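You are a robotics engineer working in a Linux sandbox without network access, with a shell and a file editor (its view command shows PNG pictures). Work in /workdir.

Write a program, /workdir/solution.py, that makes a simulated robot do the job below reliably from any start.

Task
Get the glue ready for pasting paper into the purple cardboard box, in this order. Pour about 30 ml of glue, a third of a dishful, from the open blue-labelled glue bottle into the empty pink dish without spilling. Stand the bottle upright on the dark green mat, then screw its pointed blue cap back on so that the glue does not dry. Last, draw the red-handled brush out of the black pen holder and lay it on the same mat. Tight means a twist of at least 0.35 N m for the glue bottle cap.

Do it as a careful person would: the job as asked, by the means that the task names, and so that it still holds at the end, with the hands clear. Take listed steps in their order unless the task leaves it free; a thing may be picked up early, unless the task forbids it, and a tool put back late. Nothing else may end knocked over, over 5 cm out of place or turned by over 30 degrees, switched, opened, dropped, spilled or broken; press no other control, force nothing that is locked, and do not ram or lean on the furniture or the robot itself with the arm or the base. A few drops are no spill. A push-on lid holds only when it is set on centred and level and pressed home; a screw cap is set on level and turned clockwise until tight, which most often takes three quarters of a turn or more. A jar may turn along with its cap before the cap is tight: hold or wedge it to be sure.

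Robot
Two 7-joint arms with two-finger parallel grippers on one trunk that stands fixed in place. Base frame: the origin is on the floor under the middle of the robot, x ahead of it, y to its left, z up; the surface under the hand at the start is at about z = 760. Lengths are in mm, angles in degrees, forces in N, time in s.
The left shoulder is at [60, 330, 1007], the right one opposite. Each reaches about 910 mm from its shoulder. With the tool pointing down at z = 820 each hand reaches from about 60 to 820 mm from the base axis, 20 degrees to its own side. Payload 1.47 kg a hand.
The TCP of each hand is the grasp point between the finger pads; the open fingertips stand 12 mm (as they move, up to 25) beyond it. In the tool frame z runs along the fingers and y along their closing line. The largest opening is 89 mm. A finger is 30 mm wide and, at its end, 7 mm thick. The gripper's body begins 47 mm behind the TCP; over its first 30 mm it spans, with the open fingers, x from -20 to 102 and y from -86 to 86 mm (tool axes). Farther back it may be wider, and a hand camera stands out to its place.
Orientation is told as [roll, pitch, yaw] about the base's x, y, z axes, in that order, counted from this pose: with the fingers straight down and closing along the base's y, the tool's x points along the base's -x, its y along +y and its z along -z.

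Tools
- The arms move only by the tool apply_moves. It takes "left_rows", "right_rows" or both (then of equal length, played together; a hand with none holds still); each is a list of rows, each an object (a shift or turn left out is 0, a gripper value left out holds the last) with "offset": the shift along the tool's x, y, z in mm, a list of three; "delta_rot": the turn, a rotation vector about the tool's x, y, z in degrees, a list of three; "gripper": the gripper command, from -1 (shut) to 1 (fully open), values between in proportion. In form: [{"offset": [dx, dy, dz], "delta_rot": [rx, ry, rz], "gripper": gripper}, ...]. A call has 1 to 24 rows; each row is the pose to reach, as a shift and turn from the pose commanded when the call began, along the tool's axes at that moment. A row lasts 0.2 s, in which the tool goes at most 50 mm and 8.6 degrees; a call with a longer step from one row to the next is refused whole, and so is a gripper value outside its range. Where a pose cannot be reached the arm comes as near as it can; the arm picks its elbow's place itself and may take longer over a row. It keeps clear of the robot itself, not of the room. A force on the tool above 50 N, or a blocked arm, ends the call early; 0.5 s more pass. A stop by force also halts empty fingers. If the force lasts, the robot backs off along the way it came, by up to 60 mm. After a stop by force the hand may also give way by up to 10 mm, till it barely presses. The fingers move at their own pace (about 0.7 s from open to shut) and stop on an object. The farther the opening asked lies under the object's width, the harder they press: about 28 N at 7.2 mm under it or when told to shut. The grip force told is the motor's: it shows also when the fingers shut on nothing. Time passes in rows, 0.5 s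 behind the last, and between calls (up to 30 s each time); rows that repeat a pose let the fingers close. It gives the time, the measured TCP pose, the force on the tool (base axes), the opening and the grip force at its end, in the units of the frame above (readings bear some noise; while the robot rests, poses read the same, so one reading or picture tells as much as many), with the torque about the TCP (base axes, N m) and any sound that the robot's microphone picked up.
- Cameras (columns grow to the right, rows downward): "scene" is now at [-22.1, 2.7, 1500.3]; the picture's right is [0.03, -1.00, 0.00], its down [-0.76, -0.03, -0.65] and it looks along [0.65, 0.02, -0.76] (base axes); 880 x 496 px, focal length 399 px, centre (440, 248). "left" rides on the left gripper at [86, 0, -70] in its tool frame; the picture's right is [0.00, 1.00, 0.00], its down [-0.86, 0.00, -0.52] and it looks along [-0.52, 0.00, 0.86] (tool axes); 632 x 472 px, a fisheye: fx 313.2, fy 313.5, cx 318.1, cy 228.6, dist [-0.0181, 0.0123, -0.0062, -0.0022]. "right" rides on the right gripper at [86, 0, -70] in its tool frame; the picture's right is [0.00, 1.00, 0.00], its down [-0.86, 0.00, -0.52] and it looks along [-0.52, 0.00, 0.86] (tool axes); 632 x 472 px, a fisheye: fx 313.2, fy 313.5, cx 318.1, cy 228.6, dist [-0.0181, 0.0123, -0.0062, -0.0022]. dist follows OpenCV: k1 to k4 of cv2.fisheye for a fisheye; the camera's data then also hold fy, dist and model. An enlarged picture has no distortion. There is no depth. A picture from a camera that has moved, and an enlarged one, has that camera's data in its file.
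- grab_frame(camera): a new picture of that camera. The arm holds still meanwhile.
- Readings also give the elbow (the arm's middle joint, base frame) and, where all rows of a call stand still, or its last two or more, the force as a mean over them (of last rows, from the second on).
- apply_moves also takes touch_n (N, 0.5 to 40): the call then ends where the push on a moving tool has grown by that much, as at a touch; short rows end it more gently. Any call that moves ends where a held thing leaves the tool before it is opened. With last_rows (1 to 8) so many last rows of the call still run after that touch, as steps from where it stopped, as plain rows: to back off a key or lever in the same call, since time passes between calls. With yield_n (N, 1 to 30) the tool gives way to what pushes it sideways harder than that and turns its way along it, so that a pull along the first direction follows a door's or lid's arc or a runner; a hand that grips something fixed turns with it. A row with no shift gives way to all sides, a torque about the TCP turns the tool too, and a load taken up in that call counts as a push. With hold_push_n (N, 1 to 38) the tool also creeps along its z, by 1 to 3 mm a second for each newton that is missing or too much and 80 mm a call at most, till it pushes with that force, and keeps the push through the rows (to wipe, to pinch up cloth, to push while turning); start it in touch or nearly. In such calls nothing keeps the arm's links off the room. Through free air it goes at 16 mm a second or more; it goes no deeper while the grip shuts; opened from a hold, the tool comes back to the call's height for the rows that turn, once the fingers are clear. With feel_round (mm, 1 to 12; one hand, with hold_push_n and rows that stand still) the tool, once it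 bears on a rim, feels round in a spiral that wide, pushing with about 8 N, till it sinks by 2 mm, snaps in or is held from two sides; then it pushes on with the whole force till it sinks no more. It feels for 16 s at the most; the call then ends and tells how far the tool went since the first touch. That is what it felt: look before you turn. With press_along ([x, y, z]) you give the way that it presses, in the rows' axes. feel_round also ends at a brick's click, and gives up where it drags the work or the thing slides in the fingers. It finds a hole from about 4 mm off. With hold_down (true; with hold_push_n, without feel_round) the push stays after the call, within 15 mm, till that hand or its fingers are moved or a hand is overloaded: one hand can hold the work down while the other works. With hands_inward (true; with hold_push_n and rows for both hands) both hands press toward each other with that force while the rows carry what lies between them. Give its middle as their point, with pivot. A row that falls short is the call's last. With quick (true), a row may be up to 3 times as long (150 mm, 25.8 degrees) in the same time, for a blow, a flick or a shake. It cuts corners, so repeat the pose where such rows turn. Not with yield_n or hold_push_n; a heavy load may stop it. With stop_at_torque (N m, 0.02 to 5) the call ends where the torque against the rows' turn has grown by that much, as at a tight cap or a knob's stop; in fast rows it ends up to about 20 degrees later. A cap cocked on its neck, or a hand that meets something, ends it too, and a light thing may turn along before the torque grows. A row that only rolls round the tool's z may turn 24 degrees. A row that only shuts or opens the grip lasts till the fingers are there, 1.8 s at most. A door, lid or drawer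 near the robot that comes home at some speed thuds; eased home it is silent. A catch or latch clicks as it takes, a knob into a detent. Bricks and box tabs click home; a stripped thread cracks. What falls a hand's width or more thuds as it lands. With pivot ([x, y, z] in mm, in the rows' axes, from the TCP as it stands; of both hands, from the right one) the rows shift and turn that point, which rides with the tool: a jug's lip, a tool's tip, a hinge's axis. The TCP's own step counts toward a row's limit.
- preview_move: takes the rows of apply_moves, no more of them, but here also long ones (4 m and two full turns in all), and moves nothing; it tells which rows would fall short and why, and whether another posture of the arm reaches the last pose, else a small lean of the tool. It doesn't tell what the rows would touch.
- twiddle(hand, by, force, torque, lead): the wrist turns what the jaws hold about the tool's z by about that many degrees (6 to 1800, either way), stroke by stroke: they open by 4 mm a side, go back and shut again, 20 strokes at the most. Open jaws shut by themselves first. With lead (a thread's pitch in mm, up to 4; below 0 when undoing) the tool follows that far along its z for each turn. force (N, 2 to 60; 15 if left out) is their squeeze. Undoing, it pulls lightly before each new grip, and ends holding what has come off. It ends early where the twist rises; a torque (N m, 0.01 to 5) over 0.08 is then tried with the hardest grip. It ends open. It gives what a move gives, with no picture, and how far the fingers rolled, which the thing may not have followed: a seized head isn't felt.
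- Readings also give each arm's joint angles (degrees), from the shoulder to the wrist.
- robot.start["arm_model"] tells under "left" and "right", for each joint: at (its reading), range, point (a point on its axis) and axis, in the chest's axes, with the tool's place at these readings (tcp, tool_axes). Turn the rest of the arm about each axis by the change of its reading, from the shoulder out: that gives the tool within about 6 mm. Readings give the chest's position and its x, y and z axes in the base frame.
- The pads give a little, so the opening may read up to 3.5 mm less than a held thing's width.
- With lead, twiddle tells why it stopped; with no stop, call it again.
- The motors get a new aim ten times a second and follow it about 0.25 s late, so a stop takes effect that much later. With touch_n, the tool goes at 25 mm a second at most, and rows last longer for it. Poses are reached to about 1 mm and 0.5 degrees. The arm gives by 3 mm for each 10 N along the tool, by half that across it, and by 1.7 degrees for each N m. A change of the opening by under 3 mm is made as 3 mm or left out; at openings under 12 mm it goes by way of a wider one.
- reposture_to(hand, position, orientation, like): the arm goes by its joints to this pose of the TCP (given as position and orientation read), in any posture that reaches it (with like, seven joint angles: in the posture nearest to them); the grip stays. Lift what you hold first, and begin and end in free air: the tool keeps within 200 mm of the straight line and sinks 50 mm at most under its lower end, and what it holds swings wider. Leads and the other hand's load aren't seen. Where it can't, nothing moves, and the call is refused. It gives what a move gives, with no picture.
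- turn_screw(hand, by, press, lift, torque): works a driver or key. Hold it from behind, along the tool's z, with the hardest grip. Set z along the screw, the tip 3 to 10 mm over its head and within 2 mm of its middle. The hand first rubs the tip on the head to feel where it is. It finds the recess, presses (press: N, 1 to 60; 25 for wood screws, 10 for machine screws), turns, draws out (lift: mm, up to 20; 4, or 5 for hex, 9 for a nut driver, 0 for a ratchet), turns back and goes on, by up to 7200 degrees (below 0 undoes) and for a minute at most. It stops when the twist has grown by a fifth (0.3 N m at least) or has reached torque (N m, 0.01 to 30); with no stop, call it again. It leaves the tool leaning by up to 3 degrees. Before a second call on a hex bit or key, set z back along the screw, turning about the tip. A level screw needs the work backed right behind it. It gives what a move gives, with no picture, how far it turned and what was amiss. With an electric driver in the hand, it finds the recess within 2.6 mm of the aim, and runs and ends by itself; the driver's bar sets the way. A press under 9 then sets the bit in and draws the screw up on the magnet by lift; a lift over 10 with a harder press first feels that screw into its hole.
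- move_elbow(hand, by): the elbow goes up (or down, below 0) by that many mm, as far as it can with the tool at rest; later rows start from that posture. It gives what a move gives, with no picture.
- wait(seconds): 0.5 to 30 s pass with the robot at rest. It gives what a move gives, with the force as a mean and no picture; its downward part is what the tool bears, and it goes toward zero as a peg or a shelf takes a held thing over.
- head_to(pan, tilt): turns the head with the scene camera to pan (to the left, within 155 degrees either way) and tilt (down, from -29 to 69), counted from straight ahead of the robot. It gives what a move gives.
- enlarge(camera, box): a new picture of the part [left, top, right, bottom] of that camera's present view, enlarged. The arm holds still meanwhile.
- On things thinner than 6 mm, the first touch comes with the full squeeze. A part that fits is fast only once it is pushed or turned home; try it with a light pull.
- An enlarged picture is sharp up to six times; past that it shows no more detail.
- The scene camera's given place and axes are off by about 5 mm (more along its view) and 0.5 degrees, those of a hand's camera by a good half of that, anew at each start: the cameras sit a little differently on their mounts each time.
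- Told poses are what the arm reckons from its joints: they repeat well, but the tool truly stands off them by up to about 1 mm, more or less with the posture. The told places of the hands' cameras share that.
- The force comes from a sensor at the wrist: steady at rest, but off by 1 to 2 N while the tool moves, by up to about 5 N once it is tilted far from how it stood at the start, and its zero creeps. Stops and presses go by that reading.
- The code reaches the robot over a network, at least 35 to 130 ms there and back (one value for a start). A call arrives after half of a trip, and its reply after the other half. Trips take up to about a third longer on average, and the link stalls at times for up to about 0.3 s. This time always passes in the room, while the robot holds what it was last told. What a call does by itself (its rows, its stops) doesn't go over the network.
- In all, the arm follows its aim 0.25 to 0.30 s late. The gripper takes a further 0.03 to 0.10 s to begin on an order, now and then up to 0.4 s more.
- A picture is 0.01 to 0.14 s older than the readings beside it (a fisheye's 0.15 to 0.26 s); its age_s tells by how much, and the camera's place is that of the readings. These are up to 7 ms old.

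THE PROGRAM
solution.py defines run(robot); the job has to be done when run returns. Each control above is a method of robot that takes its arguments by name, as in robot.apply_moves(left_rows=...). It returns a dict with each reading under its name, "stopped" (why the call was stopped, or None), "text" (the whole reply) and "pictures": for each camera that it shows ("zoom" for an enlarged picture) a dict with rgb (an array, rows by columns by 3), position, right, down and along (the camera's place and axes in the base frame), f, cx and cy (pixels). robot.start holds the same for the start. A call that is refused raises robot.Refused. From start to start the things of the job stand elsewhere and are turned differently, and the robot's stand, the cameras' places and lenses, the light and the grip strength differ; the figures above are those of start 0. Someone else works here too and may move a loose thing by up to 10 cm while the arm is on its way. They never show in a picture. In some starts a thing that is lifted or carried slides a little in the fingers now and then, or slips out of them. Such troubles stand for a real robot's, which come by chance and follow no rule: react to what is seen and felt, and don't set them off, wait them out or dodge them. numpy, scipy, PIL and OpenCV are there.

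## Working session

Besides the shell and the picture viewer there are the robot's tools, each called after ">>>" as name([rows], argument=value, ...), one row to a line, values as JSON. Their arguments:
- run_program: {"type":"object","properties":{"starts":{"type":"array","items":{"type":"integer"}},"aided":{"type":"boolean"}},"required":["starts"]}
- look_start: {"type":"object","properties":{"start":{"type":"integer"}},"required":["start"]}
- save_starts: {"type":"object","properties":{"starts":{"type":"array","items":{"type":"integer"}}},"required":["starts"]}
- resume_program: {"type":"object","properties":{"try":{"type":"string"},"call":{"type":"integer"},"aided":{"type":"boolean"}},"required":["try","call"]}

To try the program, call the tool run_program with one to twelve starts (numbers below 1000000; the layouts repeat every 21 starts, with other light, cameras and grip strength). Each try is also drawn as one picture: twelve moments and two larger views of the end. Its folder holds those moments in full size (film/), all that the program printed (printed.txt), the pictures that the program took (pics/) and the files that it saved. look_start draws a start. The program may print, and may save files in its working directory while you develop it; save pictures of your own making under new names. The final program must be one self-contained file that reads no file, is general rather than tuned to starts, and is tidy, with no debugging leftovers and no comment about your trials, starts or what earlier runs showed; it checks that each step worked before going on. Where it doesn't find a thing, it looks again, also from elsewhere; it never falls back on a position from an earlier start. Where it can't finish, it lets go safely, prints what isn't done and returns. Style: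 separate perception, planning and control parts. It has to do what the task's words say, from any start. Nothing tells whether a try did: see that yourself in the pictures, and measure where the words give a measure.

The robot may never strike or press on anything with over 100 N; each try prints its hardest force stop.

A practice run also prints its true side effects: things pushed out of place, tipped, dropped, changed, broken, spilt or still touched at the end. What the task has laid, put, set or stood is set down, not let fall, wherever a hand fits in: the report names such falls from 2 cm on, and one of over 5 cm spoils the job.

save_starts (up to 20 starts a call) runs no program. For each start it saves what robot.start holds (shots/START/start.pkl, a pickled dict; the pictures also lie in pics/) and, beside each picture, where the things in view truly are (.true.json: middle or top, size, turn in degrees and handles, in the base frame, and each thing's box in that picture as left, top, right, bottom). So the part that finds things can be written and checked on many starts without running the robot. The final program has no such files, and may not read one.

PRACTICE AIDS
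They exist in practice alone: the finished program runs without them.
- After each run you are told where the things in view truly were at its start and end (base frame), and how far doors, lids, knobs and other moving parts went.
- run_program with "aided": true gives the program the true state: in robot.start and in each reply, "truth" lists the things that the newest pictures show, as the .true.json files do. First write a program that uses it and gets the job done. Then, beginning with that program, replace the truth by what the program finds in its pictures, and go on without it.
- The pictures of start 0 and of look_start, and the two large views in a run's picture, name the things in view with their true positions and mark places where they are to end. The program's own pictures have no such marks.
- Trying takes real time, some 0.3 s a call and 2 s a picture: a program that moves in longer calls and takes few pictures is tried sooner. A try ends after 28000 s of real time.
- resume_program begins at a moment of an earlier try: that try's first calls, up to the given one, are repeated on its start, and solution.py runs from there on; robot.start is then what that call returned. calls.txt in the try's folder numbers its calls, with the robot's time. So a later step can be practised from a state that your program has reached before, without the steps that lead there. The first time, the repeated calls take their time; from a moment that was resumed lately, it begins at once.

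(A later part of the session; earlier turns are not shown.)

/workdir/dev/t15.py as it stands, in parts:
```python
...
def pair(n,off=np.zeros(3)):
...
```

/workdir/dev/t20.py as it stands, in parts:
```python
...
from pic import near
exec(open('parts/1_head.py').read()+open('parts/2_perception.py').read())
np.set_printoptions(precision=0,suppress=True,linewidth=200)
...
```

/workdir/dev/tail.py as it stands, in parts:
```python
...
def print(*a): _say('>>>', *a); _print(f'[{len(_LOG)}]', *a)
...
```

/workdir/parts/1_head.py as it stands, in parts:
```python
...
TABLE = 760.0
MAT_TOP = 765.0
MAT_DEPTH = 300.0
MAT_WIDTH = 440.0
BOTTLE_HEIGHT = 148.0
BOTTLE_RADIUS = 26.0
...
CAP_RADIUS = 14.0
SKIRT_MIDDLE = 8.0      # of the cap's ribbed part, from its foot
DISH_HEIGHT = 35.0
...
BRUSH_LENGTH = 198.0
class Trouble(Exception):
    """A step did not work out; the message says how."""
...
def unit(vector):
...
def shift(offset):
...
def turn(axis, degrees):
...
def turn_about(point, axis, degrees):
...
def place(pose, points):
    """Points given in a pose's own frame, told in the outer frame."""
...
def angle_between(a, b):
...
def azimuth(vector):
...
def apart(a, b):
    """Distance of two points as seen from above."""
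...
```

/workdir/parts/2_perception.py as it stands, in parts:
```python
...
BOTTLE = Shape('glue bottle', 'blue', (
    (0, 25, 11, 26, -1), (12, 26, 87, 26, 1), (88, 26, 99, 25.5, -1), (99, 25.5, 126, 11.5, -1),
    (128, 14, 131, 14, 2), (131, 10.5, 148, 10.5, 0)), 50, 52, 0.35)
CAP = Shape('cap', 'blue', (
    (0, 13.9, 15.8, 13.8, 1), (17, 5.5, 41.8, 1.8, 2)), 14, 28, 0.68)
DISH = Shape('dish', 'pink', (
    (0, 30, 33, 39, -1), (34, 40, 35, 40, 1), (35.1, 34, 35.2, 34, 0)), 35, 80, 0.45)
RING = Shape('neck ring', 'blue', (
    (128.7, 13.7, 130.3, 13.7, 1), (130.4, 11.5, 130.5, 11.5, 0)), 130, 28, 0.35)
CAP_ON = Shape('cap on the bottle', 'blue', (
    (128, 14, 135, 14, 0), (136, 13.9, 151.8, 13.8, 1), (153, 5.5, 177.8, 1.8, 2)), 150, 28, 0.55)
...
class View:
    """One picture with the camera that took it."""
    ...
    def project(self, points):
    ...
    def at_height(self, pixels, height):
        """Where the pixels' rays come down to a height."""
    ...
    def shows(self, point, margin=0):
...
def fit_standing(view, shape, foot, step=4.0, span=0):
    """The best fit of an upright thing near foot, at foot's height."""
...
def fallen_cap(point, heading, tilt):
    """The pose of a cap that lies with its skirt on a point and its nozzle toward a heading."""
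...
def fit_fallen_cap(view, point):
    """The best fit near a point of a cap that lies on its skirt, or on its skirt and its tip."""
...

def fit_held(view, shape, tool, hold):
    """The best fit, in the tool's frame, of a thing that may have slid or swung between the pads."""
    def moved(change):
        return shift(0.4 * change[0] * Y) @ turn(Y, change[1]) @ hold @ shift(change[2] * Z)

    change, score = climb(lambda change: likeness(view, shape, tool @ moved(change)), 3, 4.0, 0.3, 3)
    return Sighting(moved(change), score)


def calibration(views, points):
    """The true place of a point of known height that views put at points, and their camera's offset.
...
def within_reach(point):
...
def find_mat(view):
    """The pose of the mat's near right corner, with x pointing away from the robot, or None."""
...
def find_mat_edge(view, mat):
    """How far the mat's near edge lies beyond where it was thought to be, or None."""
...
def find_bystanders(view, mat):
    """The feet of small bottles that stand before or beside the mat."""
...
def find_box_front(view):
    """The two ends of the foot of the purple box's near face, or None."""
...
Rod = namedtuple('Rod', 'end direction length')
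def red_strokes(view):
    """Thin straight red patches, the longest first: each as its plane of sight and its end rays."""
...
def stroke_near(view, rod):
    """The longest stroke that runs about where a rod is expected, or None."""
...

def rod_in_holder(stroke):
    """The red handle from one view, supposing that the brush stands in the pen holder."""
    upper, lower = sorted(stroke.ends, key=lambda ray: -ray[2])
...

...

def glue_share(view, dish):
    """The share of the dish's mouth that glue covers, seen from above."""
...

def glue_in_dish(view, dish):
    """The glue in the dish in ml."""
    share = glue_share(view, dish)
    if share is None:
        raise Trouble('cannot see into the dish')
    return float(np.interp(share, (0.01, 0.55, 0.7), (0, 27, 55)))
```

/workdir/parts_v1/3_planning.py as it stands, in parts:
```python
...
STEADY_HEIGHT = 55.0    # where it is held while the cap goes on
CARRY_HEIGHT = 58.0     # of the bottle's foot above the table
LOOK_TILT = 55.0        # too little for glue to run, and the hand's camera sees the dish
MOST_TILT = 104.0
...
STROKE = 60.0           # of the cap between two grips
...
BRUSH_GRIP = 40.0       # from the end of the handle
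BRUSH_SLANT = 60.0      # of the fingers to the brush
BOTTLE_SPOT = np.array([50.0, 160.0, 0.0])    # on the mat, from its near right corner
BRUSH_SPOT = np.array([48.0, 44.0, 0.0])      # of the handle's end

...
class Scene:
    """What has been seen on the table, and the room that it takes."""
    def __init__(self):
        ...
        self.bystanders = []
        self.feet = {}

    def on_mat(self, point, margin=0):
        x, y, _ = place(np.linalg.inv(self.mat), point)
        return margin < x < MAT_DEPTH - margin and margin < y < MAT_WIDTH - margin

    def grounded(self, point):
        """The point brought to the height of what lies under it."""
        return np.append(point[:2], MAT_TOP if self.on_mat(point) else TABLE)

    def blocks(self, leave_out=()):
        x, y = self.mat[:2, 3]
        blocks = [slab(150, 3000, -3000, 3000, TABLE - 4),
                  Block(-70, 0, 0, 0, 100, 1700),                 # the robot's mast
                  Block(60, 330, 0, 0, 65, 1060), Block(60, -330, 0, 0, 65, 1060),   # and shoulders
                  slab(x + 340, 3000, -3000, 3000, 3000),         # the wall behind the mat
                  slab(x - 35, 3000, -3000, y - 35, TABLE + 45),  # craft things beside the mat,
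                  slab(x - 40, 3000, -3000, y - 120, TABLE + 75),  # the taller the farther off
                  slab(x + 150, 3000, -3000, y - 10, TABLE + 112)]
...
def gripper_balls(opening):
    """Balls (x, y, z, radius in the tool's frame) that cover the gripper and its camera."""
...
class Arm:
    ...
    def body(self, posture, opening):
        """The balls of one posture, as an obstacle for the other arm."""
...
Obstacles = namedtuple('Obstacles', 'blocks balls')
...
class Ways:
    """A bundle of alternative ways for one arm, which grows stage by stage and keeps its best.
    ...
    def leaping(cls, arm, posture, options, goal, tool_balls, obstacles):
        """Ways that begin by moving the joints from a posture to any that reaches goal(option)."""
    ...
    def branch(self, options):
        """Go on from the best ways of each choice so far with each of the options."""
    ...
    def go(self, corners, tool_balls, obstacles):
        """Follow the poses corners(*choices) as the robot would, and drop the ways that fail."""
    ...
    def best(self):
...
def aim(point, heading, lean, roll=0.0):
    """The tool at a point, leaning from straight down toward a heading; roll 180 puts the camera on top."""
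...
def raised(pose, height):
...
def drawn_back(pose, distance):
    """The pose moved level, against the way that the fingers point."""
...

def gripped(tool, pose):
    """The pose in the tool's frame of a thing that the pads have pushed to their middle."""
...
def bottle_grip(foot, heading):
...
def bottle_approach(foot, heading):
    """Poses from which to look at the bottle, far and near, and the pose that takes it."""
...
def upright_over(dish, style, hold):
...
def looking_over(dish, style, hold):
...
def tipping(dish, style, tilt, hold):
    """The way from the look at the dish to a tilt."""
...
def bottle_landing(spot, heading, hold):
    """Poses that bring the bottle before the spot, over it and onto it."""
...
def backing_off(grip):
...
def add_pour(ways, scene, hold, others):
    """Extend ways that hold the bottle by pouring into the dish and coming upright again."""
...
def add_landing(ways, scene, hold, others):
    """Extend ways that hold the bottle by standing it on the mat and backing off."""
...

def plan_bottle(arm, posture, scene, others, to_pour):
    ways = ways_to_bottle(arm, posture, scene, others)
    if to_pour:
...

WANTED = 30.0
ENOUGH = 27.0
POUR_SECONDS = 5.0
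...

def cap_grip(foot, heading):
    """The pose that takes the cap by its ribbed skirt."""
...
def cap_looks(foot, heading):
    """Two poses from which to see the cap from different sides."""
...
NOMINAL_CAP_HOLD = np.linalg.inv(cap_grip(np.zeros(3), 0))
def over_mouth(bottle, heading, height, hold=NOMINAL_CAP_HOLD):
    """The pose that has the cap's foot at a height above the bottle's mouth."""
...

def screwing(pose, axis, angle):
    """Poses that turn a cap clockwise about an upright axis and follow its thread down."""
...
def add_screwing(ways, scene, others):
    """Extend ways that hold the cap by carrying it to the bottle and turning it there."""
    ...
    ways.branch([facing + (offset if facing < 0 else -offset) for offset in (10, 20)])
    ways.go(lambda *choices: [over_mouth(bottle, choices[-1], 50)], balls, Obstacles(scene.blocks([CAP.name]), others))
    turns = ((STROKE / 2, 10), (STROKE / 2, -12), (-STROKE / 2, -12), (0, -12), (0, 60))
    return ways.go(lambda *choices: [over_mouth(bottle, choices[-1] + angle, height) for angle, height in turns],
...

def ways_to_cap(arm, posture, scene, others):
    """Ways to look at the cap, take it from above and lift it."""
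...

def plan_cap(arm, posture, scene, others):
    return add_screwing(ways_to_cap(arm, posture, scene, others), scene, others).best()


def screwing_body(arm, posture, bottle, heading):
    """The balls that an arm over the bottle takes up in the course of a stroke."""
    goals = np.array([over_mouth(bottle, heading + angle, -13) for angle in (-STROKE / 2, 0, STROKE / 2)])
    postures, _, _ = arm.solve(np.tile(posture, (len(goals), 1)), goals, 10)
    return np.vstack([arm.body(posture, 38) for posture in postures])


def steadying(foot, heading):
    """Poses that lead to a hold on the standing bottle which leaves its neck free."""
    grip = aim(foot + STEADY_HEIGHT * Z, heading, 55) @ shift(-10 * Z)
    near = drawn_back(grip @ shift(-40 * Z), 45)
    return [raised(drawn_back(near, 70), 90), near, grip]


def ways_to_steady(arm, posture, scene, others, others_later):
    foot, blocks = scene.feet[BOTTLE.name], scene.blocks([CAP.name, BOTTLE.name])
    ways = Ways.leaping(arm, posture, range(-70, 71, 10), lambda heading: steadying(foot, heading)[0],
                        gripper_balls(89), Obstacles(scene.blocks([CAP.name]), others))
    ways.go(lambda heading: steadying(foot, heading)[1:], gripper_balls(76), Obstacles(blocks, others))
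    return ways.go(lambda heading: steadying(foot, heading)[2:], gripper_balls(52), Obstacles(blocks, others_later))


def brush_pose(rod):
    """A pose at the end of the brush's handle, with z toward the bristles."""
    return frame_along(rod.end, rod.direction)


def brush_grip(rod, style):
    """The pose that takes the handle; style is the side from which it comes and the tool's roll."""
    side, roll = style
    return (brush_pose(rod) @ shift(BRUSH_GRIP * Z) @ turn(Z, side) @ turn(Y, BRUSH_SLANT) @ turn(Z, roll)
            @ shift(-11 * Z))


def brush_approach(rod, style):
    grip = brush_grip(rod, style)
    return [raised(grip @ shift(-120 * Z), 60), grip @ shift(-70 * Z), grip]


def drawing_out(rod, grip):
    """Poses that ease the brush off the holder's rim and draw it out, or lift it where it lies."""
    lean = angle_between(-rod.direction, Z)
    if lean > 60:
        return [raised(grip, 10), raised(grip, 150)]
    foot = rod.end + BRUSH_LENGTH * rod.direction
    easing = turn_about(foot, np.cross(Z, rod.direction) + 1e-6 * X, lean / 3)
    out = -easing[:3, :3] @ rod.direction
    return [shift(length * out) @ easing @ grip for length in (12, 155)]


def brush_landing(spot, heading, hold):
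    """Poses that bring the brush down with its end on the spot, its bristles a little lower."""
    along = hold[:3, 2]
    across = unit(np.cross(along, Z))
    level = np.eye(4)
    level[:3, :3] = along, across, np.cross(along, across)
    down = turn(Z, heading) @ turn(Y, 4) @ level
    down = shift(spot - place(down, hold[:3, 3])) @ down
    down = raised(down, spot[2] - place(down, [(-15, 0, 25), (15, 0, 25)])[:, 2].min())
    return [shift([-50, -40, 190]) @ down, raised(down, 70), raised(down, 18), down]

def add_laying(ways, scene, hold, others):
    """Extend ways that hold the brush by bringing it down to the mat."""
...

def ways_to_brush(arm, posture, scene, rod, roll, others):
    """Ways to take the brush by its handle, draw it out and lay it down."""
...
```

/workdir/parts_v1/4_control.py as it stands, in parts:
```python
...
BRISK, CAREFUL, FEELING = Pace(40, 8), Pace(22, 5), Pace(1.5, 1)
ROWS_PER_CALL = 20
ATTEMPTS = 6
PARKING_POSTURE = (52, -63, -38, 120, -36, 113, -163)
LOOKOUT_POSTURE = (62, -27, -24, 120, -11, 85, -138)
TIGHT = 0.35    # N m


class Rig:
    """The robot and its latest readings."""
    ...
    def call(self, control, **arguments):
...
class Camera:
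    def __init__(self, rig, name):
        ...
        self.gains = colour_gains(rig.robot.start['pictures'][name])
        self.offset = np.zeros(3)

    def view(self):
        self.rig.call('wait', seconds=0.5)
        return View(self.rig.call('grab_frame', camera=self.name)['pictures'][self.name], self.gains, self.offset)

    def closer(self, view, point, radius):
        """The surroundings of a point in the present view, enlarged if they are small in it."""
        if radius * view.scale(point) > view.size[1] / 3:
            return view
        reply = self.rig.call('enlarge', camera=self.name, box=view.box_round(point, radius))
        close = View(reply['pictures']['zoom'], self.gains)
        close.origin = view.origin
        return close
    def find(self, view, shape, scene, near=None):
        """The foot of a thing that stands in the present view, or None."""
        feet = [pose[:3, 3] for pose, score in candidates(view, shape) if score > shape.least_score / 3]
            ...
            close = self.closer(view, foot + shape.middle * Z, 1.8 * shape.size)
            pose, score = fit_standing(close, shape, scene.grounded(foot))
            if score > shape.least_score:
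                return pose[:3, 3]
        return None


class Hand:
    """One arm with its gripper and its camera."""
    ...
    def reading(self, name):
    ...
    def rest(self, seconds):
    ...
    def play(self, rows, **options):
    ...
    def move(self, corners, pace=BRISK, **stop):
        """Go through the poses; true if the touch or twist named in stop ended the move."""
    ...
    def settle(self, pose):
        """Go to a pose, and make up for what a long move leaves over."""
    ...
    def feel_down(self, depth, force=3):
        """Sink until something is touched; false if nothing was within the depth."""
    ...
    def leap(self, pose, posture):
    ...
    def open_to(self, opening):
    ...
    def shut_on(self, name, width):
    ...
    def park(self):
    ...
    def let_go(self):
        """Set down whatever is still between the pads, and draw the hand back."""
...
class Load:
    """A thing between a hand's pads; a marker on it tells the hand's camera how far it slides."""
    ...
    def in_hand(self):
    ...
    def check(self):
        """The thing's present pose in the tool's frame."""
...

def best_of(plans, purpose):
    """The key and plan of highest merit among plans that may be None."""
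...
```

```bash
cd /workdir; python3 - <<'E'
def sub(s,a,b):
    assert s.count(a)==1,(s.count(a),a)
    return s.replace(a,b)
def between(s,a,b,new):
    i=s.index(a);j=s.index(b,i) if b else len(s)
    return s[:i]+new+s[j:]
# ---------------- perception
p='parts/2_perception.py';s=open(p).read()
s=sub(s,"14, 28, 0.68)","14, 28, 0.72)")
s=sub(s,'''def fit_held(view''','''def fit_resting(view, shape, foot):
    """The best fit of a thing on the table: upright or, if it is the cap, perhaps on its side."""
    upright = fit_standing(view, shape, foot)
    if shape is not CAP or upright.score > 0.88:
        return upright
    return max(upright, fit_fallen_cap(view, upright.pose[:3, 3]), key=lambda sighting: sighting.score)


def fit_held(view''')
s=between(s,'def rod_in_holder','def glue_share','''def rod_between(first, last):
    return Rod(first, unit(last - first), np.linalg.norm(last - first))


def lies_flat(rod):
    return abs(rod.direction[2]) < 0.5


def rod_in_holder(view, stroke):
    """The red handle from one view, supposing that the brush stands in the pen holder."""
    upper, lower = view.project(view.origin + 100 * stroke.ends[np.argsort(-stroke.ends[:, 2])])
    return rod_between(view.at_height(upper, TABLE + 177), view.at_height(lower, TABLE + 72))


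def rod_lying(view, stroke):
    """The red handle from one view, supposing that the brush lies; it points to where the head shows."""
    def contrast(rod):
        head = rod.end + np.outer(rod.length + np.linspace(10, 65, 12), rod.direction)
        pixels = view.project([head + side * np.cross(Z, rod.direction) for side in (-20, 0, 20)])
        left, middle, right = cv2.remap(view.rgb, np.float32(pixels), None, cv2.INTER_LINEAR)
        return np.minimum(np.abs(middle - left), np.abs(middle - right)).mean()

    first, last = view.at_height(view.project(view.origin + 100 * stroke.ends), MAT_TOP + 3)
    return max(rod_between(first, last), rod_between(last, first), key=contrast)


def find_brush(view, mat):
    """The red handle, lying somewhere or standing in the holder beside the mat, or None."""
    for stroke in red_strokes(view):
        lying, standing = rod_lying(view, stroke), rod_in_holder(view, stroke)
        if within_reach(lying.end) and 100 < lying.length < 150:
            return lying
        x, y, _ = place(np.linalg.inv(mat), standing.end)
        if 40 < x < 340 and -380 < y < -40 and 90 < standing.length < 145:
            return standing
    return None


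def rod_from_strokes(strokes, guess):
    """The red handle in space from its strokes in several views, pointing about as guess does."""
    normals = np.array([stroke.normal for stroke in strokes])
    direction = np.linalg.svd(normals)[2][-1]
    direction *= np.sign(direction @ guess.direction)
    levels = [stroke.normal @ stroke.origin for stroke in strokes]
    point = np.linalg.lstsq(np.vstack([normals, direction]), levels + [0], rcond=None)[0]
    spans = [sorted(np.linalg.lstsq(np.column_stack([direction, -ray]), stroke.origin - point, rcond=None)[0][0]
                    for ray in stroke.ends) for stroke in strokes]
    first, last = np.median(spans, axis=0)
    return Rod(point + first * direction, direction, last - first)


''')
s=between(s,'def glue_in_dish',None,'''def glue_in_dish(view, dish):
    """The glue in the dish in ml: it first spreads over the floor, then rises up the sloping wall."""
    share = glue_share(view, dish)
    if share is None:
        raise Trouble('cannot see into the dish')
    return float(np.interp(share, (0.01, 0.45, 0.515, 0.587, 0.7), (0, 12.5, 16.5, 30, 57)))
''')
open(p,'w').write(s)

# ---------------- planning
p='parts/3_planning.py';s=open(p).read()
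s=sub(s,"LOOK_TILT = 55.0 ","WANTED = 30.0           # ml of glue\nENOUGH = 27.5\nLOOK_TILT = 55.0 ")
s=sub(s,"BRUSH_SPOT = np.array([48.0, 44.0, 0.0])","BRUSH_SPOT = np.array([45.0, 44.0, 0.0])")
s=sub(s,'''        self.feet = {}

''','''        self.feet = {}
        self.bottle_top = RING      # or CAP_ON
        self.fallen_cap = None
        self.brush = None

    def note(self, shape, pose):
        self.feet[shape.name] = self.grounded(pose[:3, 3])
        if shape is CAP:
            self.fallen_cap = pose if pose[2, 2] < 0.5 else None

    def bottle_in_place(self):
        return apart(self.feet[BOTTLE.name], place(self.mat, BOTTLE_SPOT)) < 30

    def brush_in_place(self):
        ends = (self.brush.end, self.brush.end + BRUSH_LENGTH * self.brush.direction)
        return lies_flat(self.brush) and all(self.on_mat(end) for end in ends)

''')
s=sub(s,'''    def on_mat(self, point, margin=0):
        x, y, _ = place(np.linalg.inv(self.mat), point)
        return margin < x < MAT_DEPTH - margin and margin < y < MAT_WIDTH - margin
''','''    def on_mat(self, point):
        x, y, _ = place(np.linalg.inv(self.mat), point)
        return 0 < x < MAT_DEPTH and 0 < y < MAT_WIDTH
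''')
s=sub(s,'''def gripped(tool''','''def on_fingertips(pose, height):
    """The pose raised or lowered until the lower corner of its fingertips is at a height."""
    return raised(pose, height - place(pose, [(-15, 0, 25), (15, 0, 25)])[:, 2].min())


def gripped(tool''')
s=between(s,'WANTED = 30.0\nENOUGH = 27.0','def cap_grip','''def first_tilt(weight):
    """The tilt at which a bottle of this weight gives a small first portion."""
    return float(np.clip(84 - 7 * (weight - 1.7), 72, 84.5))


def next_tilt(tilt, poured):
    """The tilt for the next portion: each degree more gives about 4 ml."""
    return min(MOST_TILT, tilt + float(np.clip((WANTED - poured) / 4, 0.3, 3)))


''')
s=sub(s,'''def screwing(pose''','''def neck_look(bottle, heading, hold=NOMINAL_CAP_HOLD):
    """A pose over the bottle from which the hand's camera sees its neck past the cap."""
    return drawn_back(over_mouth(bottle, heading, 60, hold), 12)


def carrying(grip, bottle):
    """Poses that lift the cap and keep it low until it has to rise before the bottle."""
    ahead = (bottle - grip[:3, 3]) * [1, 1, 0]
    spare, lifted = np.linalg.norm(ahead) - 220, raised(grip, 55)
    return [lifted, shift(spare * unit(ahead)) @ lifted if spare > 0 else raised(grip, 210)]


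def screwing(pose''')
s=sub(s,'''    ways.go(lambda *choices: [over_mouth(bottle, choices[-1], 50)], balls, Obstacles(scene.blocks([CAP.name]), others))
''','''    ways.go(lambda *choices: [neck_look(bottle, choices[-1])], balls, Obstacles(scene.blocks([CAP.name]), others))
''')
s=between(s,'def ways_to_cap','def screwing_body','''def plan_cap(arm, posture, scene, others):
    """A plan to look at the cap, take it from above and screw it on."""
    foot, balls = scene.feet[CAP.name], gripper_balls(60)
    around = Obstacles(scene.blocks([CAP.name]), others)

    def corners(heading):
        grip = cap_grip(foot, heading)
        return [*cap_looks(foot, heading), raised(grip, 55), raised(grip, 12), *carrying(grip, scene.feet[BOTTLE.name])]

    ways = Ways.leaping(arm, posture, range(-180, 180, 15), lambda heading: raised(cap_grip(foot, heading), 200),
                        balls, around)
    return add_screwing(ways.go(corners, balls, around), scene, others).best()


def plan_tightening(arm, posture, scene, others):
    """A plan to screw down a cap that is on the bottle already."""
    ways = Ways.leaping(arm, posture, [0], lambda heading: neck_look(scene.feet[BOTTLE.name], heading),
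                        gripper_balls(60), Obstacles(scene.blocks([CAP.name]), others))
    return add_screwing(ways, scene, others).best()


def fallen_cap_grip(scene, style):
    """The pose that takes the fallen cap by its skirt from the nozzle's side; style is lean and roll."""
    skirt = place(scene.fallen_cap, SKIRT_MIDDLE * Z)
    grip = aim(skirt, azimuth(-scene.fallen_cap[:3, 2]), *style) @ shift(-14 * Z)
    return on_fingertips(grip, scene.feet[CAP.name][2] + 2.5)


def standing_up(scene, style, spot, spin):
    """Poses that lift the fallen cap, turn it a quarter turn toward upright and bring it to a spot."""
    grip, skirt = fallen_cap_grip(scene, style), place(scene.fallen_cap, SKIRT_MIDDLE * Z)

    def on_the_way(part, angle, height):
        turned = turn(Z, part * spin) @ turn(np.cross(scene.fallen_cap[:3, 2], Z), angle) @ shift(-skirt) @ grip
        return on_fingertips(shift(skirt + part * (spot - skirt)) @ turned, spot[2] + height)

    return [raised(grip, 55), on_the_way(0.5, 45, 60), on_the_way(1, 90, 55), on_the_way(1, 90, 12)]


def plan_standing_cap(arm, posture, scene, spot, others):
    """A plan to take the fallen cap and stand it on a spot."""
    balls, around = gripper_balls(50), Obstacles(scene.blocks([CAP.name]), others)
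    ways = Ways.leaping(arm, posture, ((32, 0), (56, 180)), lambda style: raised(fallen_cap_grip(scene, style), 150),
                        balls, around)
    ways.go(lambda style: [raised(fallen_cap_grip(scene, style), 5)], balls, around)
    ways.branch(range(-210, 211, 30))
    return ways.go(lambda style, spin: standing_up(scene, style, spot, spin), balls, around).best()


''')
s=between(s,'def steadying','def ways_to_steady','''def stepping_back(grip):
    """Poses that take the steadying hand out from under the other one."""
    near = drawn_back(grip @ shift(-40 * Z), 45)
    return [near, raised(drawn_back(near, 70), 90)]


def steadying(foot, heading):
    """Poses that lead to a hold on the standing bottle which leaves its neck free."""
    grip = aim(foot + STEADY_HEIGHT * Z, heading, 55) @ shift(-10 * Z)
    return [*stepping_back(grip)[::-1], grip]


''')
s=between(s,'def brush_grip','def brush_landing','''def brush_grip(rod, style):
    """The pose that takes the handle; style is the side from which it comes and the tool's roll."""
    side, roll = style
    grip = (brush_pose(rod) @ shift(BRUSH_GRIP * Z) @ turn(Z, side) @ turn(Y, BRUSH_SLANT) @ turn(Z, roll)
            @ shift(-11 * Z))
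    return on_fingertips(grip, MAT_TOP + 10) if lies_flat(rod) else grip


def brush_styles(rod, roll):
    """The grips that come from above: for a lying brush, only the one with its pads upright."""
    styles = sorted(((side, roll) for side in range(0, 360, 10)), key=lambda style: brush_grip(rod, style)[2, 2])
    return styles[:1] if lies_flat(rod) else [style for style in styles if brush_grip(rod, style)[2, 2] < -0.2]


def brush_approach(rod, style):
    grip = brush_grip(rod, style)
    return [raised(grip @ shift(-120 * Z), 60), grip @ shift(-70 * Z), grip]


def drawing_out(rod, grip):
    """Poses that ease the brush off the holder's rim and draw it out, or lift it where it lies."""
    if lies_flat(rod):
        return [raised(grip, 10), raised(grip, 150)]
    foot = rod.end + BRUSH_LENGTH * rod.direction
    easing = turn_about(foot, np.cross(Z, rod.direction) + 1e-6 * X, angle_between(-rod.direction, Z) / 3)
    out = -easing[:3, :3] @ rod.direction
    return [shift(length * out) @ easing @ grip for length in (12, 155)]


''')
s=sub(s,'''    down = shift(spot - place(down, hold[:3, 3])) @ down
    down = raised(down, spot[2] - place(down, [(-15, 0, 25), (15, 0, 25)])[:, 2].min())
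''','''    down = on_fingertips(shift(spot - place(down, hold[:3, 3])) @ down, spot[2])
''')
s=between(s,'def ways_to_brush',None,'''def plan_brush(arm, posture, scene, roll, others):
    """A plan to take the brush by its handle, draw it out and lay it down."""
    rod, around, balls = scene.brush, Obstacles(scene.blocks(), others), gripper_balls(40)
    styles = brush_styles(rod, roll)
    ways = Ways.leaping(arm, posture, styles, lambda style: brush_approach(rod, style)[0], balls, around)
    ways.go(lambda style: brush_approach(rod, style)[1:] + drawing_out(rod, brush_grip(rod, style)), balls, around)
    return add_laying(ways, scene, np.linalg.inv(brush_grip(rod, styles[0])) @ brush_pose(rod), others).best()
''')
s=between(s,'def ways_to_steady','def brush_pose','''def plan_steadying(arm, posture, scene, others, others_later):
    """A plan to hold the bottle, clear of the other arm as it waits and as it later turns the cap."""
    foot, blocks = scene.feet[BOTTLE.name], scene.blocks([CAP.name, BOTTLE.name])
    ways = Ways.leaping(arm, posture, range(-70, 71, 10), lambda heading: steadying(foot, heading)[0],
                        gripper_balls(89), Obstacles(scene.blocks([CAP.name]), others))
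    ways.go(lambda heading: steadying(foot, heading)[1:], gripper_balls(76), Obstacles(blocks, others))
    ways.go(lambda heading: steadying(foot, heading)[2:], gripper_balls(52), Obstacles(blocks, others_later))
    return ways.best()


''')
s=sub(s,'''def plan_bottle(arm, posture, scene, others, to_pour):
''','''def plan_bottle(arm, posture, scene, to_pour, others):
    """A plan to take the bottle, pour from it if that is still to do, and stand it on the mat."""
''')
open(p,'w').write(s)

# ---------------- control
p='parts/4_control.py';s=open(p).read()
s=sub(s,"ATTEMPTS = 6\n","ROUNDS = 14\n")
s=sub(s,"TIGHT = 0.35    # N m\n","""TIGHT = 0.35    # N m
STEPS = ('pour the glue', 'stand the bottle on the mat', 'screw the cap on', 'lay the brush on the mat')
""")
s=sub(s,'''        """The foot of a thing that stands in the present view, or None."""''','''        """The pose of a thing on the table in the present view, or None."""''')
s=sub(s,'''            pose, score = fit_standing(close, shape, scene.grounded(foot))
            if score > shape.least_score:
                return pose[:3, 3]
        return None
''','''            pose, score = fit_resting(close, shape, scene.grounded(foot))
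            if score > shape.least_score:
                return pose
        return None

    def find_top(self, view, shape, foot, span):
        """The bottle's foot as told from the shape on its top in the present view, or None."""
        close = self.closer(view, foot + shape.middle * Z, 45)
        pose, score = fit_standing(close, shape, foot, 3, span)
        return pose[:3, 3] if score > shape.least_score else None
''')
s=between(s,'def best_of',None,'''def required(plan, purpose):
    if plan is None:
        raise Trouble(f'no clear way to {purpose}')
    return plan


class Job:
    """The steps of the job; each can be begun anew from a fresh look at the table."""

    def __init__(self, robot):
        self.rig = Rig(robot)
        self.head = Camera(self.rig, 'scene')
        self.hands = [Hand(self.rig, 'left'), Hand(self.rig, 'right')]
        self.scene = Scene()
        self.poured = 0.0
        self.tilt = None        # of the last portion
        self.cap_spot = None    # where the cap last stood
        self.tight = False

    def work(self):
        """Do the first step that is seen to be open, until none is; gives the steps that are left."""
        actions, done = (self.handle_bottle, self.handle_bottle, self.screw_cap, self.lay_brush), 0
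        for _ in range(ROUNDS):
            try:
                done = self.steps_done()
                if done == len(STEPS):
                    break
                actions[done]()
            except Trouble as trouble:
                print(f'Trouble: {trouble}')
                self.clear_hands()
        return STEPS[done:]

    def steps_done(self):
        """How many steps hold, from the first on, by a fresh look at the table."""
        if self.poured < ENOUGH:
            self.survey([BOTTLE, DISH], also=[CAP])
            return 0
        self.survey([BOTTLE, CAP], also=[DISH])
        if not self.scene.bottle_in_place():
            return 1
        self.tight = self.tight and self.scene.bottle_top is CAP_ON
        if not self.tight:
            return 2
        self.spot_brush()
        return 4 if self.scene.brush_in_place() else 3

    def other(self, hand):
        return self.hands[hand is self.hands[0]]

    def choose(self, purpose, planner, *variants):
        """The hand that has the best plan, and that plan; each variant is the planner's further arguments."""
        plans = [(hand, planner(hand.arm, hand.posture, self.scene, *variant, self.other(hand).body()))
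                 for hand in self.hands for variant in variants or [()]]
        return required(max((pair for pair in plans if pair[1]), key=lambda pair: pair[1].merit, default=None), purpose)

    def clear_hands(self):
        for hand in sorted(self.hands, key=lambda hand: -hand.pose[2, 3]):
            for action in (hand.let_go, hand.park):
                try:
                    action()
                except Trouble as trouble:
                    print(f'Trouble while letting go: {trouble}')

    # ---------------------------------------------------------------- looking round

    def lookouts(self):
        """Cameras that have been brought to one place after another from which the table shows."""
        for hand in self.hands:
            hand.park()
        for pan, tilt in ((0, 52), (25, 58), (-25, 58)):
            self.rig.call('head_to', pan=pan, tilt=tilt)
            yield self.head
        for hand in self.hands:
            hand.leap(aim((400, 150 * hand.side, 1090), 0, 0), LOOKOUT_POSTURE)
            try:
                yield hand.camera
            finally:
                hand.park()

    def survey(self, needed, also=()):
        """Find the mat and the things on the table anew, from more places while a needed one is missing."""
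        scene = self.scene = Scene()
        with closing(self.lookouts()) as cameras:
            for camera in cameras:
                view = camera.view()
                if scene.mat is None:
                    scene.mat = find_mat(view)
                    if scene.mat is None:
                        continue
                    scene.box_front = find_box_front(view)
                    scene.bystanders = find_bystanders(view, scene.mat)
                for shape in (*needed, *also):
                    if shape.name not in scene.feet:
                        self.locate(camera, view, shape)
                missing = [shape.name for shape in needed if shape.name not in scene.feet]
                if not missing:
                    return
        raise Trouble('cannot find the ' + ('mat' if scene.mat is None else ' and the '.join(missing)))

    def locate(self, camera, view, shape):
        """Note where a thing is if the view shows it; the cap may be on the bottle."""
        scene = self.scene
        bottle = scene.feet.get(BOTTLE.name)
        if shape is CAP and bottle is not None and camera.find_top(view, CAP_ON, bottle, 4) is not None:
            scene.feet[CAP.name], scene.bottle_top = bottle, CAP_ON
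        elif (pose := camera.find(view, shape, scene)) is not None:
            scene.note(shape, pose)

    def spot_brush(self):
        with closing(self.lookouts()) as cameras:
            for camera in cameras:
                view = camera.closer(camera.view(), place(self.scene.mat, (80, -60, 0)), 320)
                self.scene.brush = find_brush(view, self.scene.mat)
                if self.scene.brush is not None:
                    return
        raise Trouble('cannot find the brush')

    def confirm(self, hand, shape, leeway=35):
        """Find a thing with the hand's camera; it must be near where it was last seen."""
        expected, view = self.scene.feet[shape.name], hand.camera.view()
        pose = hand.camera.find(view, shape, self.scene, expected)
        if pose is None or apart(pose[:3, 3], expected) > leeway:
            raise Trouble(f'the {shape.name} is no longer where it was seen')
        self.scene.note(shape, pose)
        return view, self.scene.feet[shape.name]

    # ------------------------------------------------------------------- the bottle

    def handle_bottle(self):
        """Take the bottle, pour what is still wanting, and stand it on the mat."""
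        to_pour = self.poured < ENOUGH
        hand, plan = self.choose('handle the bottle', plan_bottle, (to_pour,))
        bottle, weight = self.take_bottle(hand, plan)
        try:
            if to_pour:
                self.pour(hand, bottle, weight)
        finally:
            if bottle.in_hand():
                self.stand_bottle(hand, bottle)

    def take_bottle(self, hand, plan):
        """Take the bottle from the side and lift it; gives it as a load, and its weight."""
        heading = plan.choices[0]
        hand.open_to(89)
        hand.leap(bottle_approach(self.scene.feet[BOTTLE.name], heading)[0], plan.first)
        _, foot = self.confirm(hand, BOTTLE)
        hand.move([bottle_approach(foot, heading)[1]])
        self.confirm(hand, BOTTLE, 14)
        hand.move([bottle_grip(foot, heading)], CAREFUL)
        hand.rest(2)
        unloaded = hand.reading('ft_force')[2]
        hand.shut_on(BOTTLE.name, 2 * BOTTLE_RADIUS - 1)
        bottle = Load(hand, BOTTLE.name, self.scene.bottle_top, gripped(hand.pose, shift(foot) @ turn(Z, heading)))
        hand.move([raised(hand.pose, CARRY_HEIGHT)], CAREFUL)
        hand.rest(2)
        weight = unloaded - hand.reading('ft_force')[2]
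        bottle.check()
        return bottle, weight

    def pour(self, hand, bottle, weight):
        """Bring the bottle over the dish and pour; if the dish has been moved, go after it."""
        for _ in range(3):
            hold, dish, others = bottle.check(), self.scene.feet[DISH.name], self.other(hand).body()
            ways = add_landing(add_pour(hand.ways(), self.scene, hold, others), self.scene, hold, others)
            style = required(ways.best(), 'pour').choices[0]
            hand.move([upright_over(dish, style, hold), looking_over(dish, style, hold)], CAREFUL)
            try:
                if self.pour_portions(hand, bottle, weight, style):
                    return
            finally:
                if bottle.in_hand():
                    hand.move([looking_over(dish, style, bottle.hold), upright_over(dish, style, bottle.hold)], CAREFUL)
        raise Trouble('the dish does not stay in one place')

    def pour_portions(self, hand, bottle, weight, style):
        """Pour in portions, with a look into the dish before each; false if the dish is not as planned."""
        planned = self.scene.feet[DISH.name]
        for _ in range(12):
            hold = bottle.check()
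            view, dish = self.confirm(hand, DISH, 150)
            if apart(dish, planned) > 35:
                return False
            self.poured = glue_in_dish(hand.camera.closer(view, dish + DISH_HEIGHT * Z, 60), dish)
            if self.poured >= ENOUGH:
                return True
            self.tilt = first_tilt(weight) if self.tilt is None else next_tilt(self.tilt, self.poured)
            way = tipping(dish, style, self.tilt, hold)
            hand.move(way, CAREFUL)
            hand.rest(5)
            hand.move(way[-2::-1], CAREFUL)
            hand.rest(3)    # for the thread of glue to break
            hand.move([looking_over(dish, style, hold)], CAREFUL)
            hand.rest(4)    # for the pool to level
        raise Trouble('too little glue comes out')

    def stand_bottle(self, hand, bottle):
        """Set the bottle on the mat, and learn from its known place how far off the head's camera sees."""
        hold = bottle.check()
        ways = add_landing(hand.ways(), self.scene, hold, self.other(hand).body())
        heading = required(ways.best(), 'the mat').choices[0]
        hand.move(bottle_landing(place(self.scene.mat, BOTTLE_SPOT), heading, hold)[:1], CAREFUL)
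        edge = find_mat_edge(hand.camera.view(), self.scene.mat)
        spot = place(self.scene.mat, BOTTLE_SPOT + (edge or 0) * X)
        hand.move(bottle_landing(spot, heading, hold)[1:2], CAREFUL)
        hand.move([raised(bottle_landing(spot, heading, bottle.check())[2], 12)], CAREFUL)
        if not hand.feel_down(24):
            raise Trouble('the bottle did not meet the mat')
        hand.open_to(89)
        hand.move(backing_off(hand.pose), CAREFUL)
        self.survey([BOTTLE])
        if apart(self.scene.feet[BOTTLE.name], spot) < 45:
            self.head.correct((spot - self.scene.feet[BOTTLE.name]) * [1, 1, 0])

    # ---------------------------------------------------------------------- the cap

    def screw_cap(self):
        if self.scene.fallen_cap is not None:
            self.stand_cap()
            return
        hand, heading = self.return_to_cap() if self.scene.bottle_top is CAP_ON else self.put_cap_on()
        self.tighten(hand, heading)
        hand.move([raised(hand.pose, 75)], CAREFUL)
        self.release_bottle(self.other(hand))
        hand.move([shift([-120, 0, 40]) @ hand.pose])

    def stand_cap(self):
        """Stand the cap up where it last stood."""
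        spot = self.scene.feet[CAP.name] if self.cap_spot is None else self.cap_spot
        hand, plan = self.choose('stand the cap up', plan_standing_cap, (spot,))
        style, spin = plan.choices
        hand.open_to(50)
        hand.leap(raised(fallen_cap_grip(self.scene, style), 150), plan.first)
        for height in (70, 0):
            self.confirm(hand, CAP)
            if self.scene.fallen_cap is None:
                return
            hand.settle(raised(fallen_cap_grip(self.scene, style), height))
        hand.shut_on(CAP.name, 2 * CAP_RADIUS - 1)
        hand.move(standing_up(self.scene, style, spot, spin), CAREFUL)
        hand.let_go()

    def put_cap_on(self):
        """Fetch the cap and start it on the steadied bottle; gives the hand and its heading there."""
        hand, plan = self.choose('handle the cap', plan_cap)
        heading, bottle = plan.choices[1], self.scene.feet[BOTTLE.name]
        cap = self.take_cap(hand, plan)
        way = [raised(hand.pose, 10), *carrying(hand.pose, bottle), neck_look(bottle, heading, cap.hold)]
        hand.move(way, CAREFUL)
        try:
            self.steady_bottle(hand, heading)
            if not any(self.seat_cap(hand, cap, heading) for _ in range(3)):
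                raise Trouble('the cap does not go on the neck')
        except Trouble:
            if cap.in_hand():
                self.release_bottle(self.other(hand))
                hand.move([raised(hand.pose, 20), *way[::-1]], CAREFUL)
            raise
        return hand, heading

    def return_to_cap(self):
        """Go to a cap that is on the bottle but not yet tight; gives the hand and its heading there."""
        hand, plan = self.choose('reach the cap', plan_tightening)
        heading = plan.choices[1]
        hand.open_to(50)
        hand.leap(neck_look(self.scene.feet[BOTTLE.name], plan.choices[0]), plan.first)
        self.steady_bottle(hand, heading)
        foot = self.find_neck(hand)
        hand.move([over_mouth(foot, heading, 40)], CAREFUL)
        hand.settle(over_mouth(foot, heading, -11))
        return hand, heading

    def take_cap(self, hand, plan):
        """Take the cap, learning from several looks at it where the hand's camera truly sits."""
        heading, feet = plan.choices[0], self.scene.feet
        hand.open_to(60)
        hand.leap(raised(cap_grip(feet[CAP.name], heading), 200), plan.first)
        _, foot = self.confirm(hand, CAP)
        sightings = []
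        for pose in cap_looks(foot, heading):
            hand.move([pose])
            view, foot = self.confirm(hand, CAP, 15)
            sightings.append((view, foot + CAP.middle * Z))
        middle, hand.camera.offset = calibration(*zip(*sightings))
        feet[CAP.name] = middle - CAP.middle * Z
        hand.move([raised(cap_grip(feet[CAP.name], heading), 55)])
        _, self.cap_spot = self.confirm(hand, CAP, 8)
        hand.move([raised(cap_grip(self.cap_spot, heading), 15)], CAREFUL)
        hand.settle(cap_grip(self.cap_spot, heading))
        hand.shut_on(CAP.name, 2 * CAP_RADIUS - 1)
        return Load(hand, CAP.name, CAP, gripped(hand.pose, shift(self.cap_spot) @ turn(Z, heading)))

    def find_neck(self, hand):
        """Where the bottle stands, told from its top under the hand."""
        scene = self.scene
        foot = hand.camera.find_top(hand.camera.view(), scene.bottle_top, scene.feet[BOTTLE.name], 9)
        if foot is None:
            raise Trouble('the bottle is no longer where it was seen')
        scene.feet[BOTTLE.name] = foot
        return foot

    def steady_bottle(self, hand, heading):
        """Have the free hand hold the bottle while the other screws."""
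        helper, foot = self.other(hand), self.find_neck(hand)
        turning = screwing_body(hand.arm, hand.posture, foot, heading)
        plan = required(plan_steadying(helper.arm, helper.posture, self.scene, hand.body(), turning), 'hold the bottle')
        helper.open_to(76)
        helper.leap(steadying(foot, plan.choices[0])[0], plan.first)
        helper.move([steadying(foot, plan.choices[0])[1]], CAREFUL)
        foot = self.find_neck(hand)
        helper.settle(steadying(foot, plan.choices[0])[2])
        helper.shut_on(BOTTLE.name, 2 * BOTTLE_RADIUS - 1)

    def release_bottle(self, helper):
        if apart(helper.pose[:3, 3], self.scene.feet[BOTTLE.name]) < 150:
            helper.open_to(76)
            helper.move(stepping_back(helper.pose), CAREFUL)
        helper.park()

    def seat_cap(self, hand, cap, heading):
        """Set the cap level on the neck and give it a first stroke; if it sticks, lift it off again."""
        hand.settle(over_mouth(self.find_neck(hand), heading + STROKE / 2, 45, cap.check()))
        foot, hold = self.find_neck(hand), cap.check()
        hand.move([over_mouth(foot, heading + STROKE / 2, 12, hold)], CAREFUL)
        hand.settle(over_mouth(foot, heading + STROKE / 2, 6, hold))

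        def depth():
            return foot[2] + BOTTLE_HEIGHT - (hand.pose @ hold)[2, 3]

        hand.feel_down(24)
        if depth() < 7:
            hand.play([{}] * 3, hold_push_n=8, feel_round=4, press_along=(-hand.pose[2, :3]).tolist())
        seated = hand.pose
        if 7 <= depth() < 16:
            axis = self.scene.feet[BOTTLE.name] = self.scene.grounded((seated @ hold)[:3, 3])
            if not hand.move(screwing(seated, axis, STROKE), CAREFUL, stop_at_torque=TIGHT):
                return True
        hand.move([seated, raised(seated, 60)], CAREFUL)
        return False

    def tighten(self, hand, heading):
        """Turn the cap clockwise, stroke by stroke, until it bears more than the tight twist."""
        axis = self.scene.feet[BOTTLE.name]
        hand.open_to(2 * CAP_RADIUS + 10)
        for _ in range(14):
            back = (heading + STROKE / 2 - azimuth(hand.pose[:3, 2]) + 180) % 360 - 180
            hand.move([turn_about(axis, Z, angle) @ hand.pose for angle in np.linspace(0, back, 9)[1:]])
            hand.shut_on(CAP.name, 2 * CAP_RADIUS - 1)
            slack, twist = hand.twist(), 0.0
            if hand.move(screwing(hand.pose, axis, STROKE), CAREFUL, stop_at_torque=TIGHT):
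                for _ in range(12):
                    hand.move(screwing(hand.pose, axis, 2.5))
                    twist = max(twist, hand.twist() - slack)
                    if twist > TIGHT + 0.15:
                        break
            hand.open_to(2 * CAP_RADIUS + 10)
            self.tight = twist > TIGHT + 0.06
            if self.tight:
                return
        raise Trouble('the cap does not get tight')

    # -------------------------------------------------------------------- the brush

    def lay_brush(self):
        hand, plan = self.choose('handle the brush', plan_brush, (0,), (180,))
        style, heading = plan.choices
        rod = self.scene.brush
        hand.open_to(40)
        hand.leap(brush_approach(rod, style)[0], plan.first)
        for nearness in (0, 1):
            rod = self.measure_brush(hand, rod, brush_approach(rod, style)[nearness])
        hand.move(brush_approach(rod, style)[1:], CAREFUL)
        if lies_flat(rod):
            hand.feel_down(25)
            hand.move([raised(hand.pose, 1.5)])
        hand.shut_on('brush', 9)
        way = brush_landing(place(self.scene.mat, BRUSH_SPOT), heading, np.linalg.inv(hand.pose) @ brush_pose(rod))
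        for corners in (drawing_out(rod, hand.pose), way[:3]):
            hand.move(corners, CAREFUL)
            if hand.opening < 4:
                raise Trouble('the brush has slipped')
        if not hand.feel_down(30):
            raise Trouble('the brush did not meet the mat')
        hand.open_to(28)
        hand.move([raised(hand.pose, 70), way[0]], CAREFUL)

    def measure_brush(self, hand, rod, pose):
        """The brush's handle as seen from both sides of a pose."""
        strokes = []
        for side in (-28, 28):
            hand.move([pose @ shift(side * Y)])
            strokes.append(stroke_near(hand.camera.view(), rod))
        if None not in strokes:
            seen = rod_from_strokes(strokes, rod)
            if np.linalg.norm(seen.end - rod.end) < 60 and angle_between(seen.direction, rod.direction) < 30:
                return seen
        raise Trouble('the brush is no longer where it was seen')


def run(robot):
    left = Job(robot).work()
    print('Not done: ' + '; '.join(left) if left else 'All steps are done.')
''')
s=sub(s,'''        self.offset = np.zeros(3)

    def view(self):
        self.rig.call('wait', seconds=0.5)
        return View(self.rig.call('grab_frame', camera=self.name)['pictures'][self.name], self.gains, self.offset)
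''','''        self.offset = np.zeros(3)
        self.latest = None

    def view(self):
        self.rig.call('wait', seconds=0.5)
        picture = self.rig.call('grab_frame', camera=self.name)['pictures'][self.name]
        self.latest = View(picture, self.gains, self.offset)
        return self.latest

    def correct(self, error):
        """Allow from now on for the latest view having shown things too near by error."""
        self.offset = self.offset + self.latest.axes @ error
''')
open(p,'w').write(s)
E
cat dev/t9.py dev/t10.py dev/t16.py
```

```text
import sys;sys.path.insert(0,'dev')
from t5 import *
rng=np.random.default_rng(int(sys.argv[1]))
for s in map(int,sys.argv[2:]):
  S,A,T=setup(s)
  for rep in range(3):
    S.feet={BOTTLE.name:T['bottle'],DISH.name:T['dish'],CAP.name:T['cap']}
    if rep:
        k=(BOTTLE.name,DISH.name)[rep-1]
        while 1:
            a=rng.uniform(0,6.28);p=S.feet[k]+rng.uniform(60,100)*np.array([np.cos(a),np.sin(a),0])
            if 240<p[0]<S.mat[0,3]-35 and all(apart(p,f)>90 for n,f in list(S.feet.items())+[('a',T['alcohol'])] if n!=k): break
        S.feet[k]=p
    line=f'{s} {S.feet[BOTTLE.name][:2]} {S.feet[DISH.name][:2]}'
    for h,o in(('left','right'),('right','left')):
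        oth=A[o].body(PARK,89)
        w=ways_to_bottle(A[h],PARK,S,oth);n1=len(w.choices);add_pour(w,S,NOMINAL_HOLD,oth);add_landing(w,S,NOMINAL_HOLD,oth);p=w.best()
        line+=f' | {h[0]} {n1} '+('%.2f %s'%(w.room[np.argmax(w.merits())],p.choices) if p else 'NONE')
    print(line,flush=True)
import sys;sys.path.insert(0,'dev')
from t6 import *
def sh(w):
    p=w.best();return 'NONE' if p is None else '%d %.2f %s %s %s'%(len(w.choices),w.room[np.argmax(w.merits())],p.first,p.last,p.choices)
for s in map(int,sys.argv[1:]):
    S,A,T=setup(s);S.mat[:2,3]=T['shift'][:2]+[622,-30];S.feet[BOTTLE.name]=b=place(S.mat,BOTTLE_SPOT);oth=A['right'].body(PARK,89)
    w=ways_to_cap(A['left'],PARK,S,oth);print(s,T['shift']);add_screwing(w,S,oth);print('  screw',sh(w));p=w.best()
    if p:
        h=p.choices[-1];L=A['left'];q=np.array([p.last])
        def body(a,z): return L.body(L.solve(q,over_mouth(b,h+a,z)[None],10)[0][0],38)
        w=ways_to_steady(A['right'],PARK,S,body(0,50),np.vstack([body(a,-13) for a in(-30,0,30)]));print('  steady',sh(w))
        print('     ',{c[0]:round(max(r for r,d in zip(w.room,w.choices) if d==c),2) for c in sorted(set(w.choices))})
    del S.feet[CAP.name];d=np.array([0,.5,-.866]);rod=Rod(np.array([816,-207,851])+T['shift']-99*d,d,90)
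    for roll in(0,180):
      w=ways_to_brush(A['right'],PARK,S,rod,roll,A['left'].body(PARK,89));print('  brush',sh(w))
      print('     ',{c:round(max(r for r,d in zip(w.room,w.choices) if d[0]==c),2) for c in sorted({d[0] for d in w.choices})})
import sys,time;sys.path.insert(0,'dev')
from data import *
exec(''.join(open(f).read() for f in sorted(glob.glob('parts/[123]*.py'))))
np.set_printoptions(precision=0,suppress=True,linewidth=200)
for s in range(21):
    T=truth(s);sc=load(f'ov/{s}/scene');g=colour_gains(sc);o=f'{s} '
    for n in('scene','brush'):
        v=View(load(f'ov/{s}/{n}'),g)
        for k in red_strokes(v)[:3]:
            r=rod_in_holder(k)
            if within_reach(r.end): o+=f'{n} {r.end-T["shift"]-[816,-256.5,936.7]} {r.direction*100} {r.length:.0f} | '
    print(o)
```

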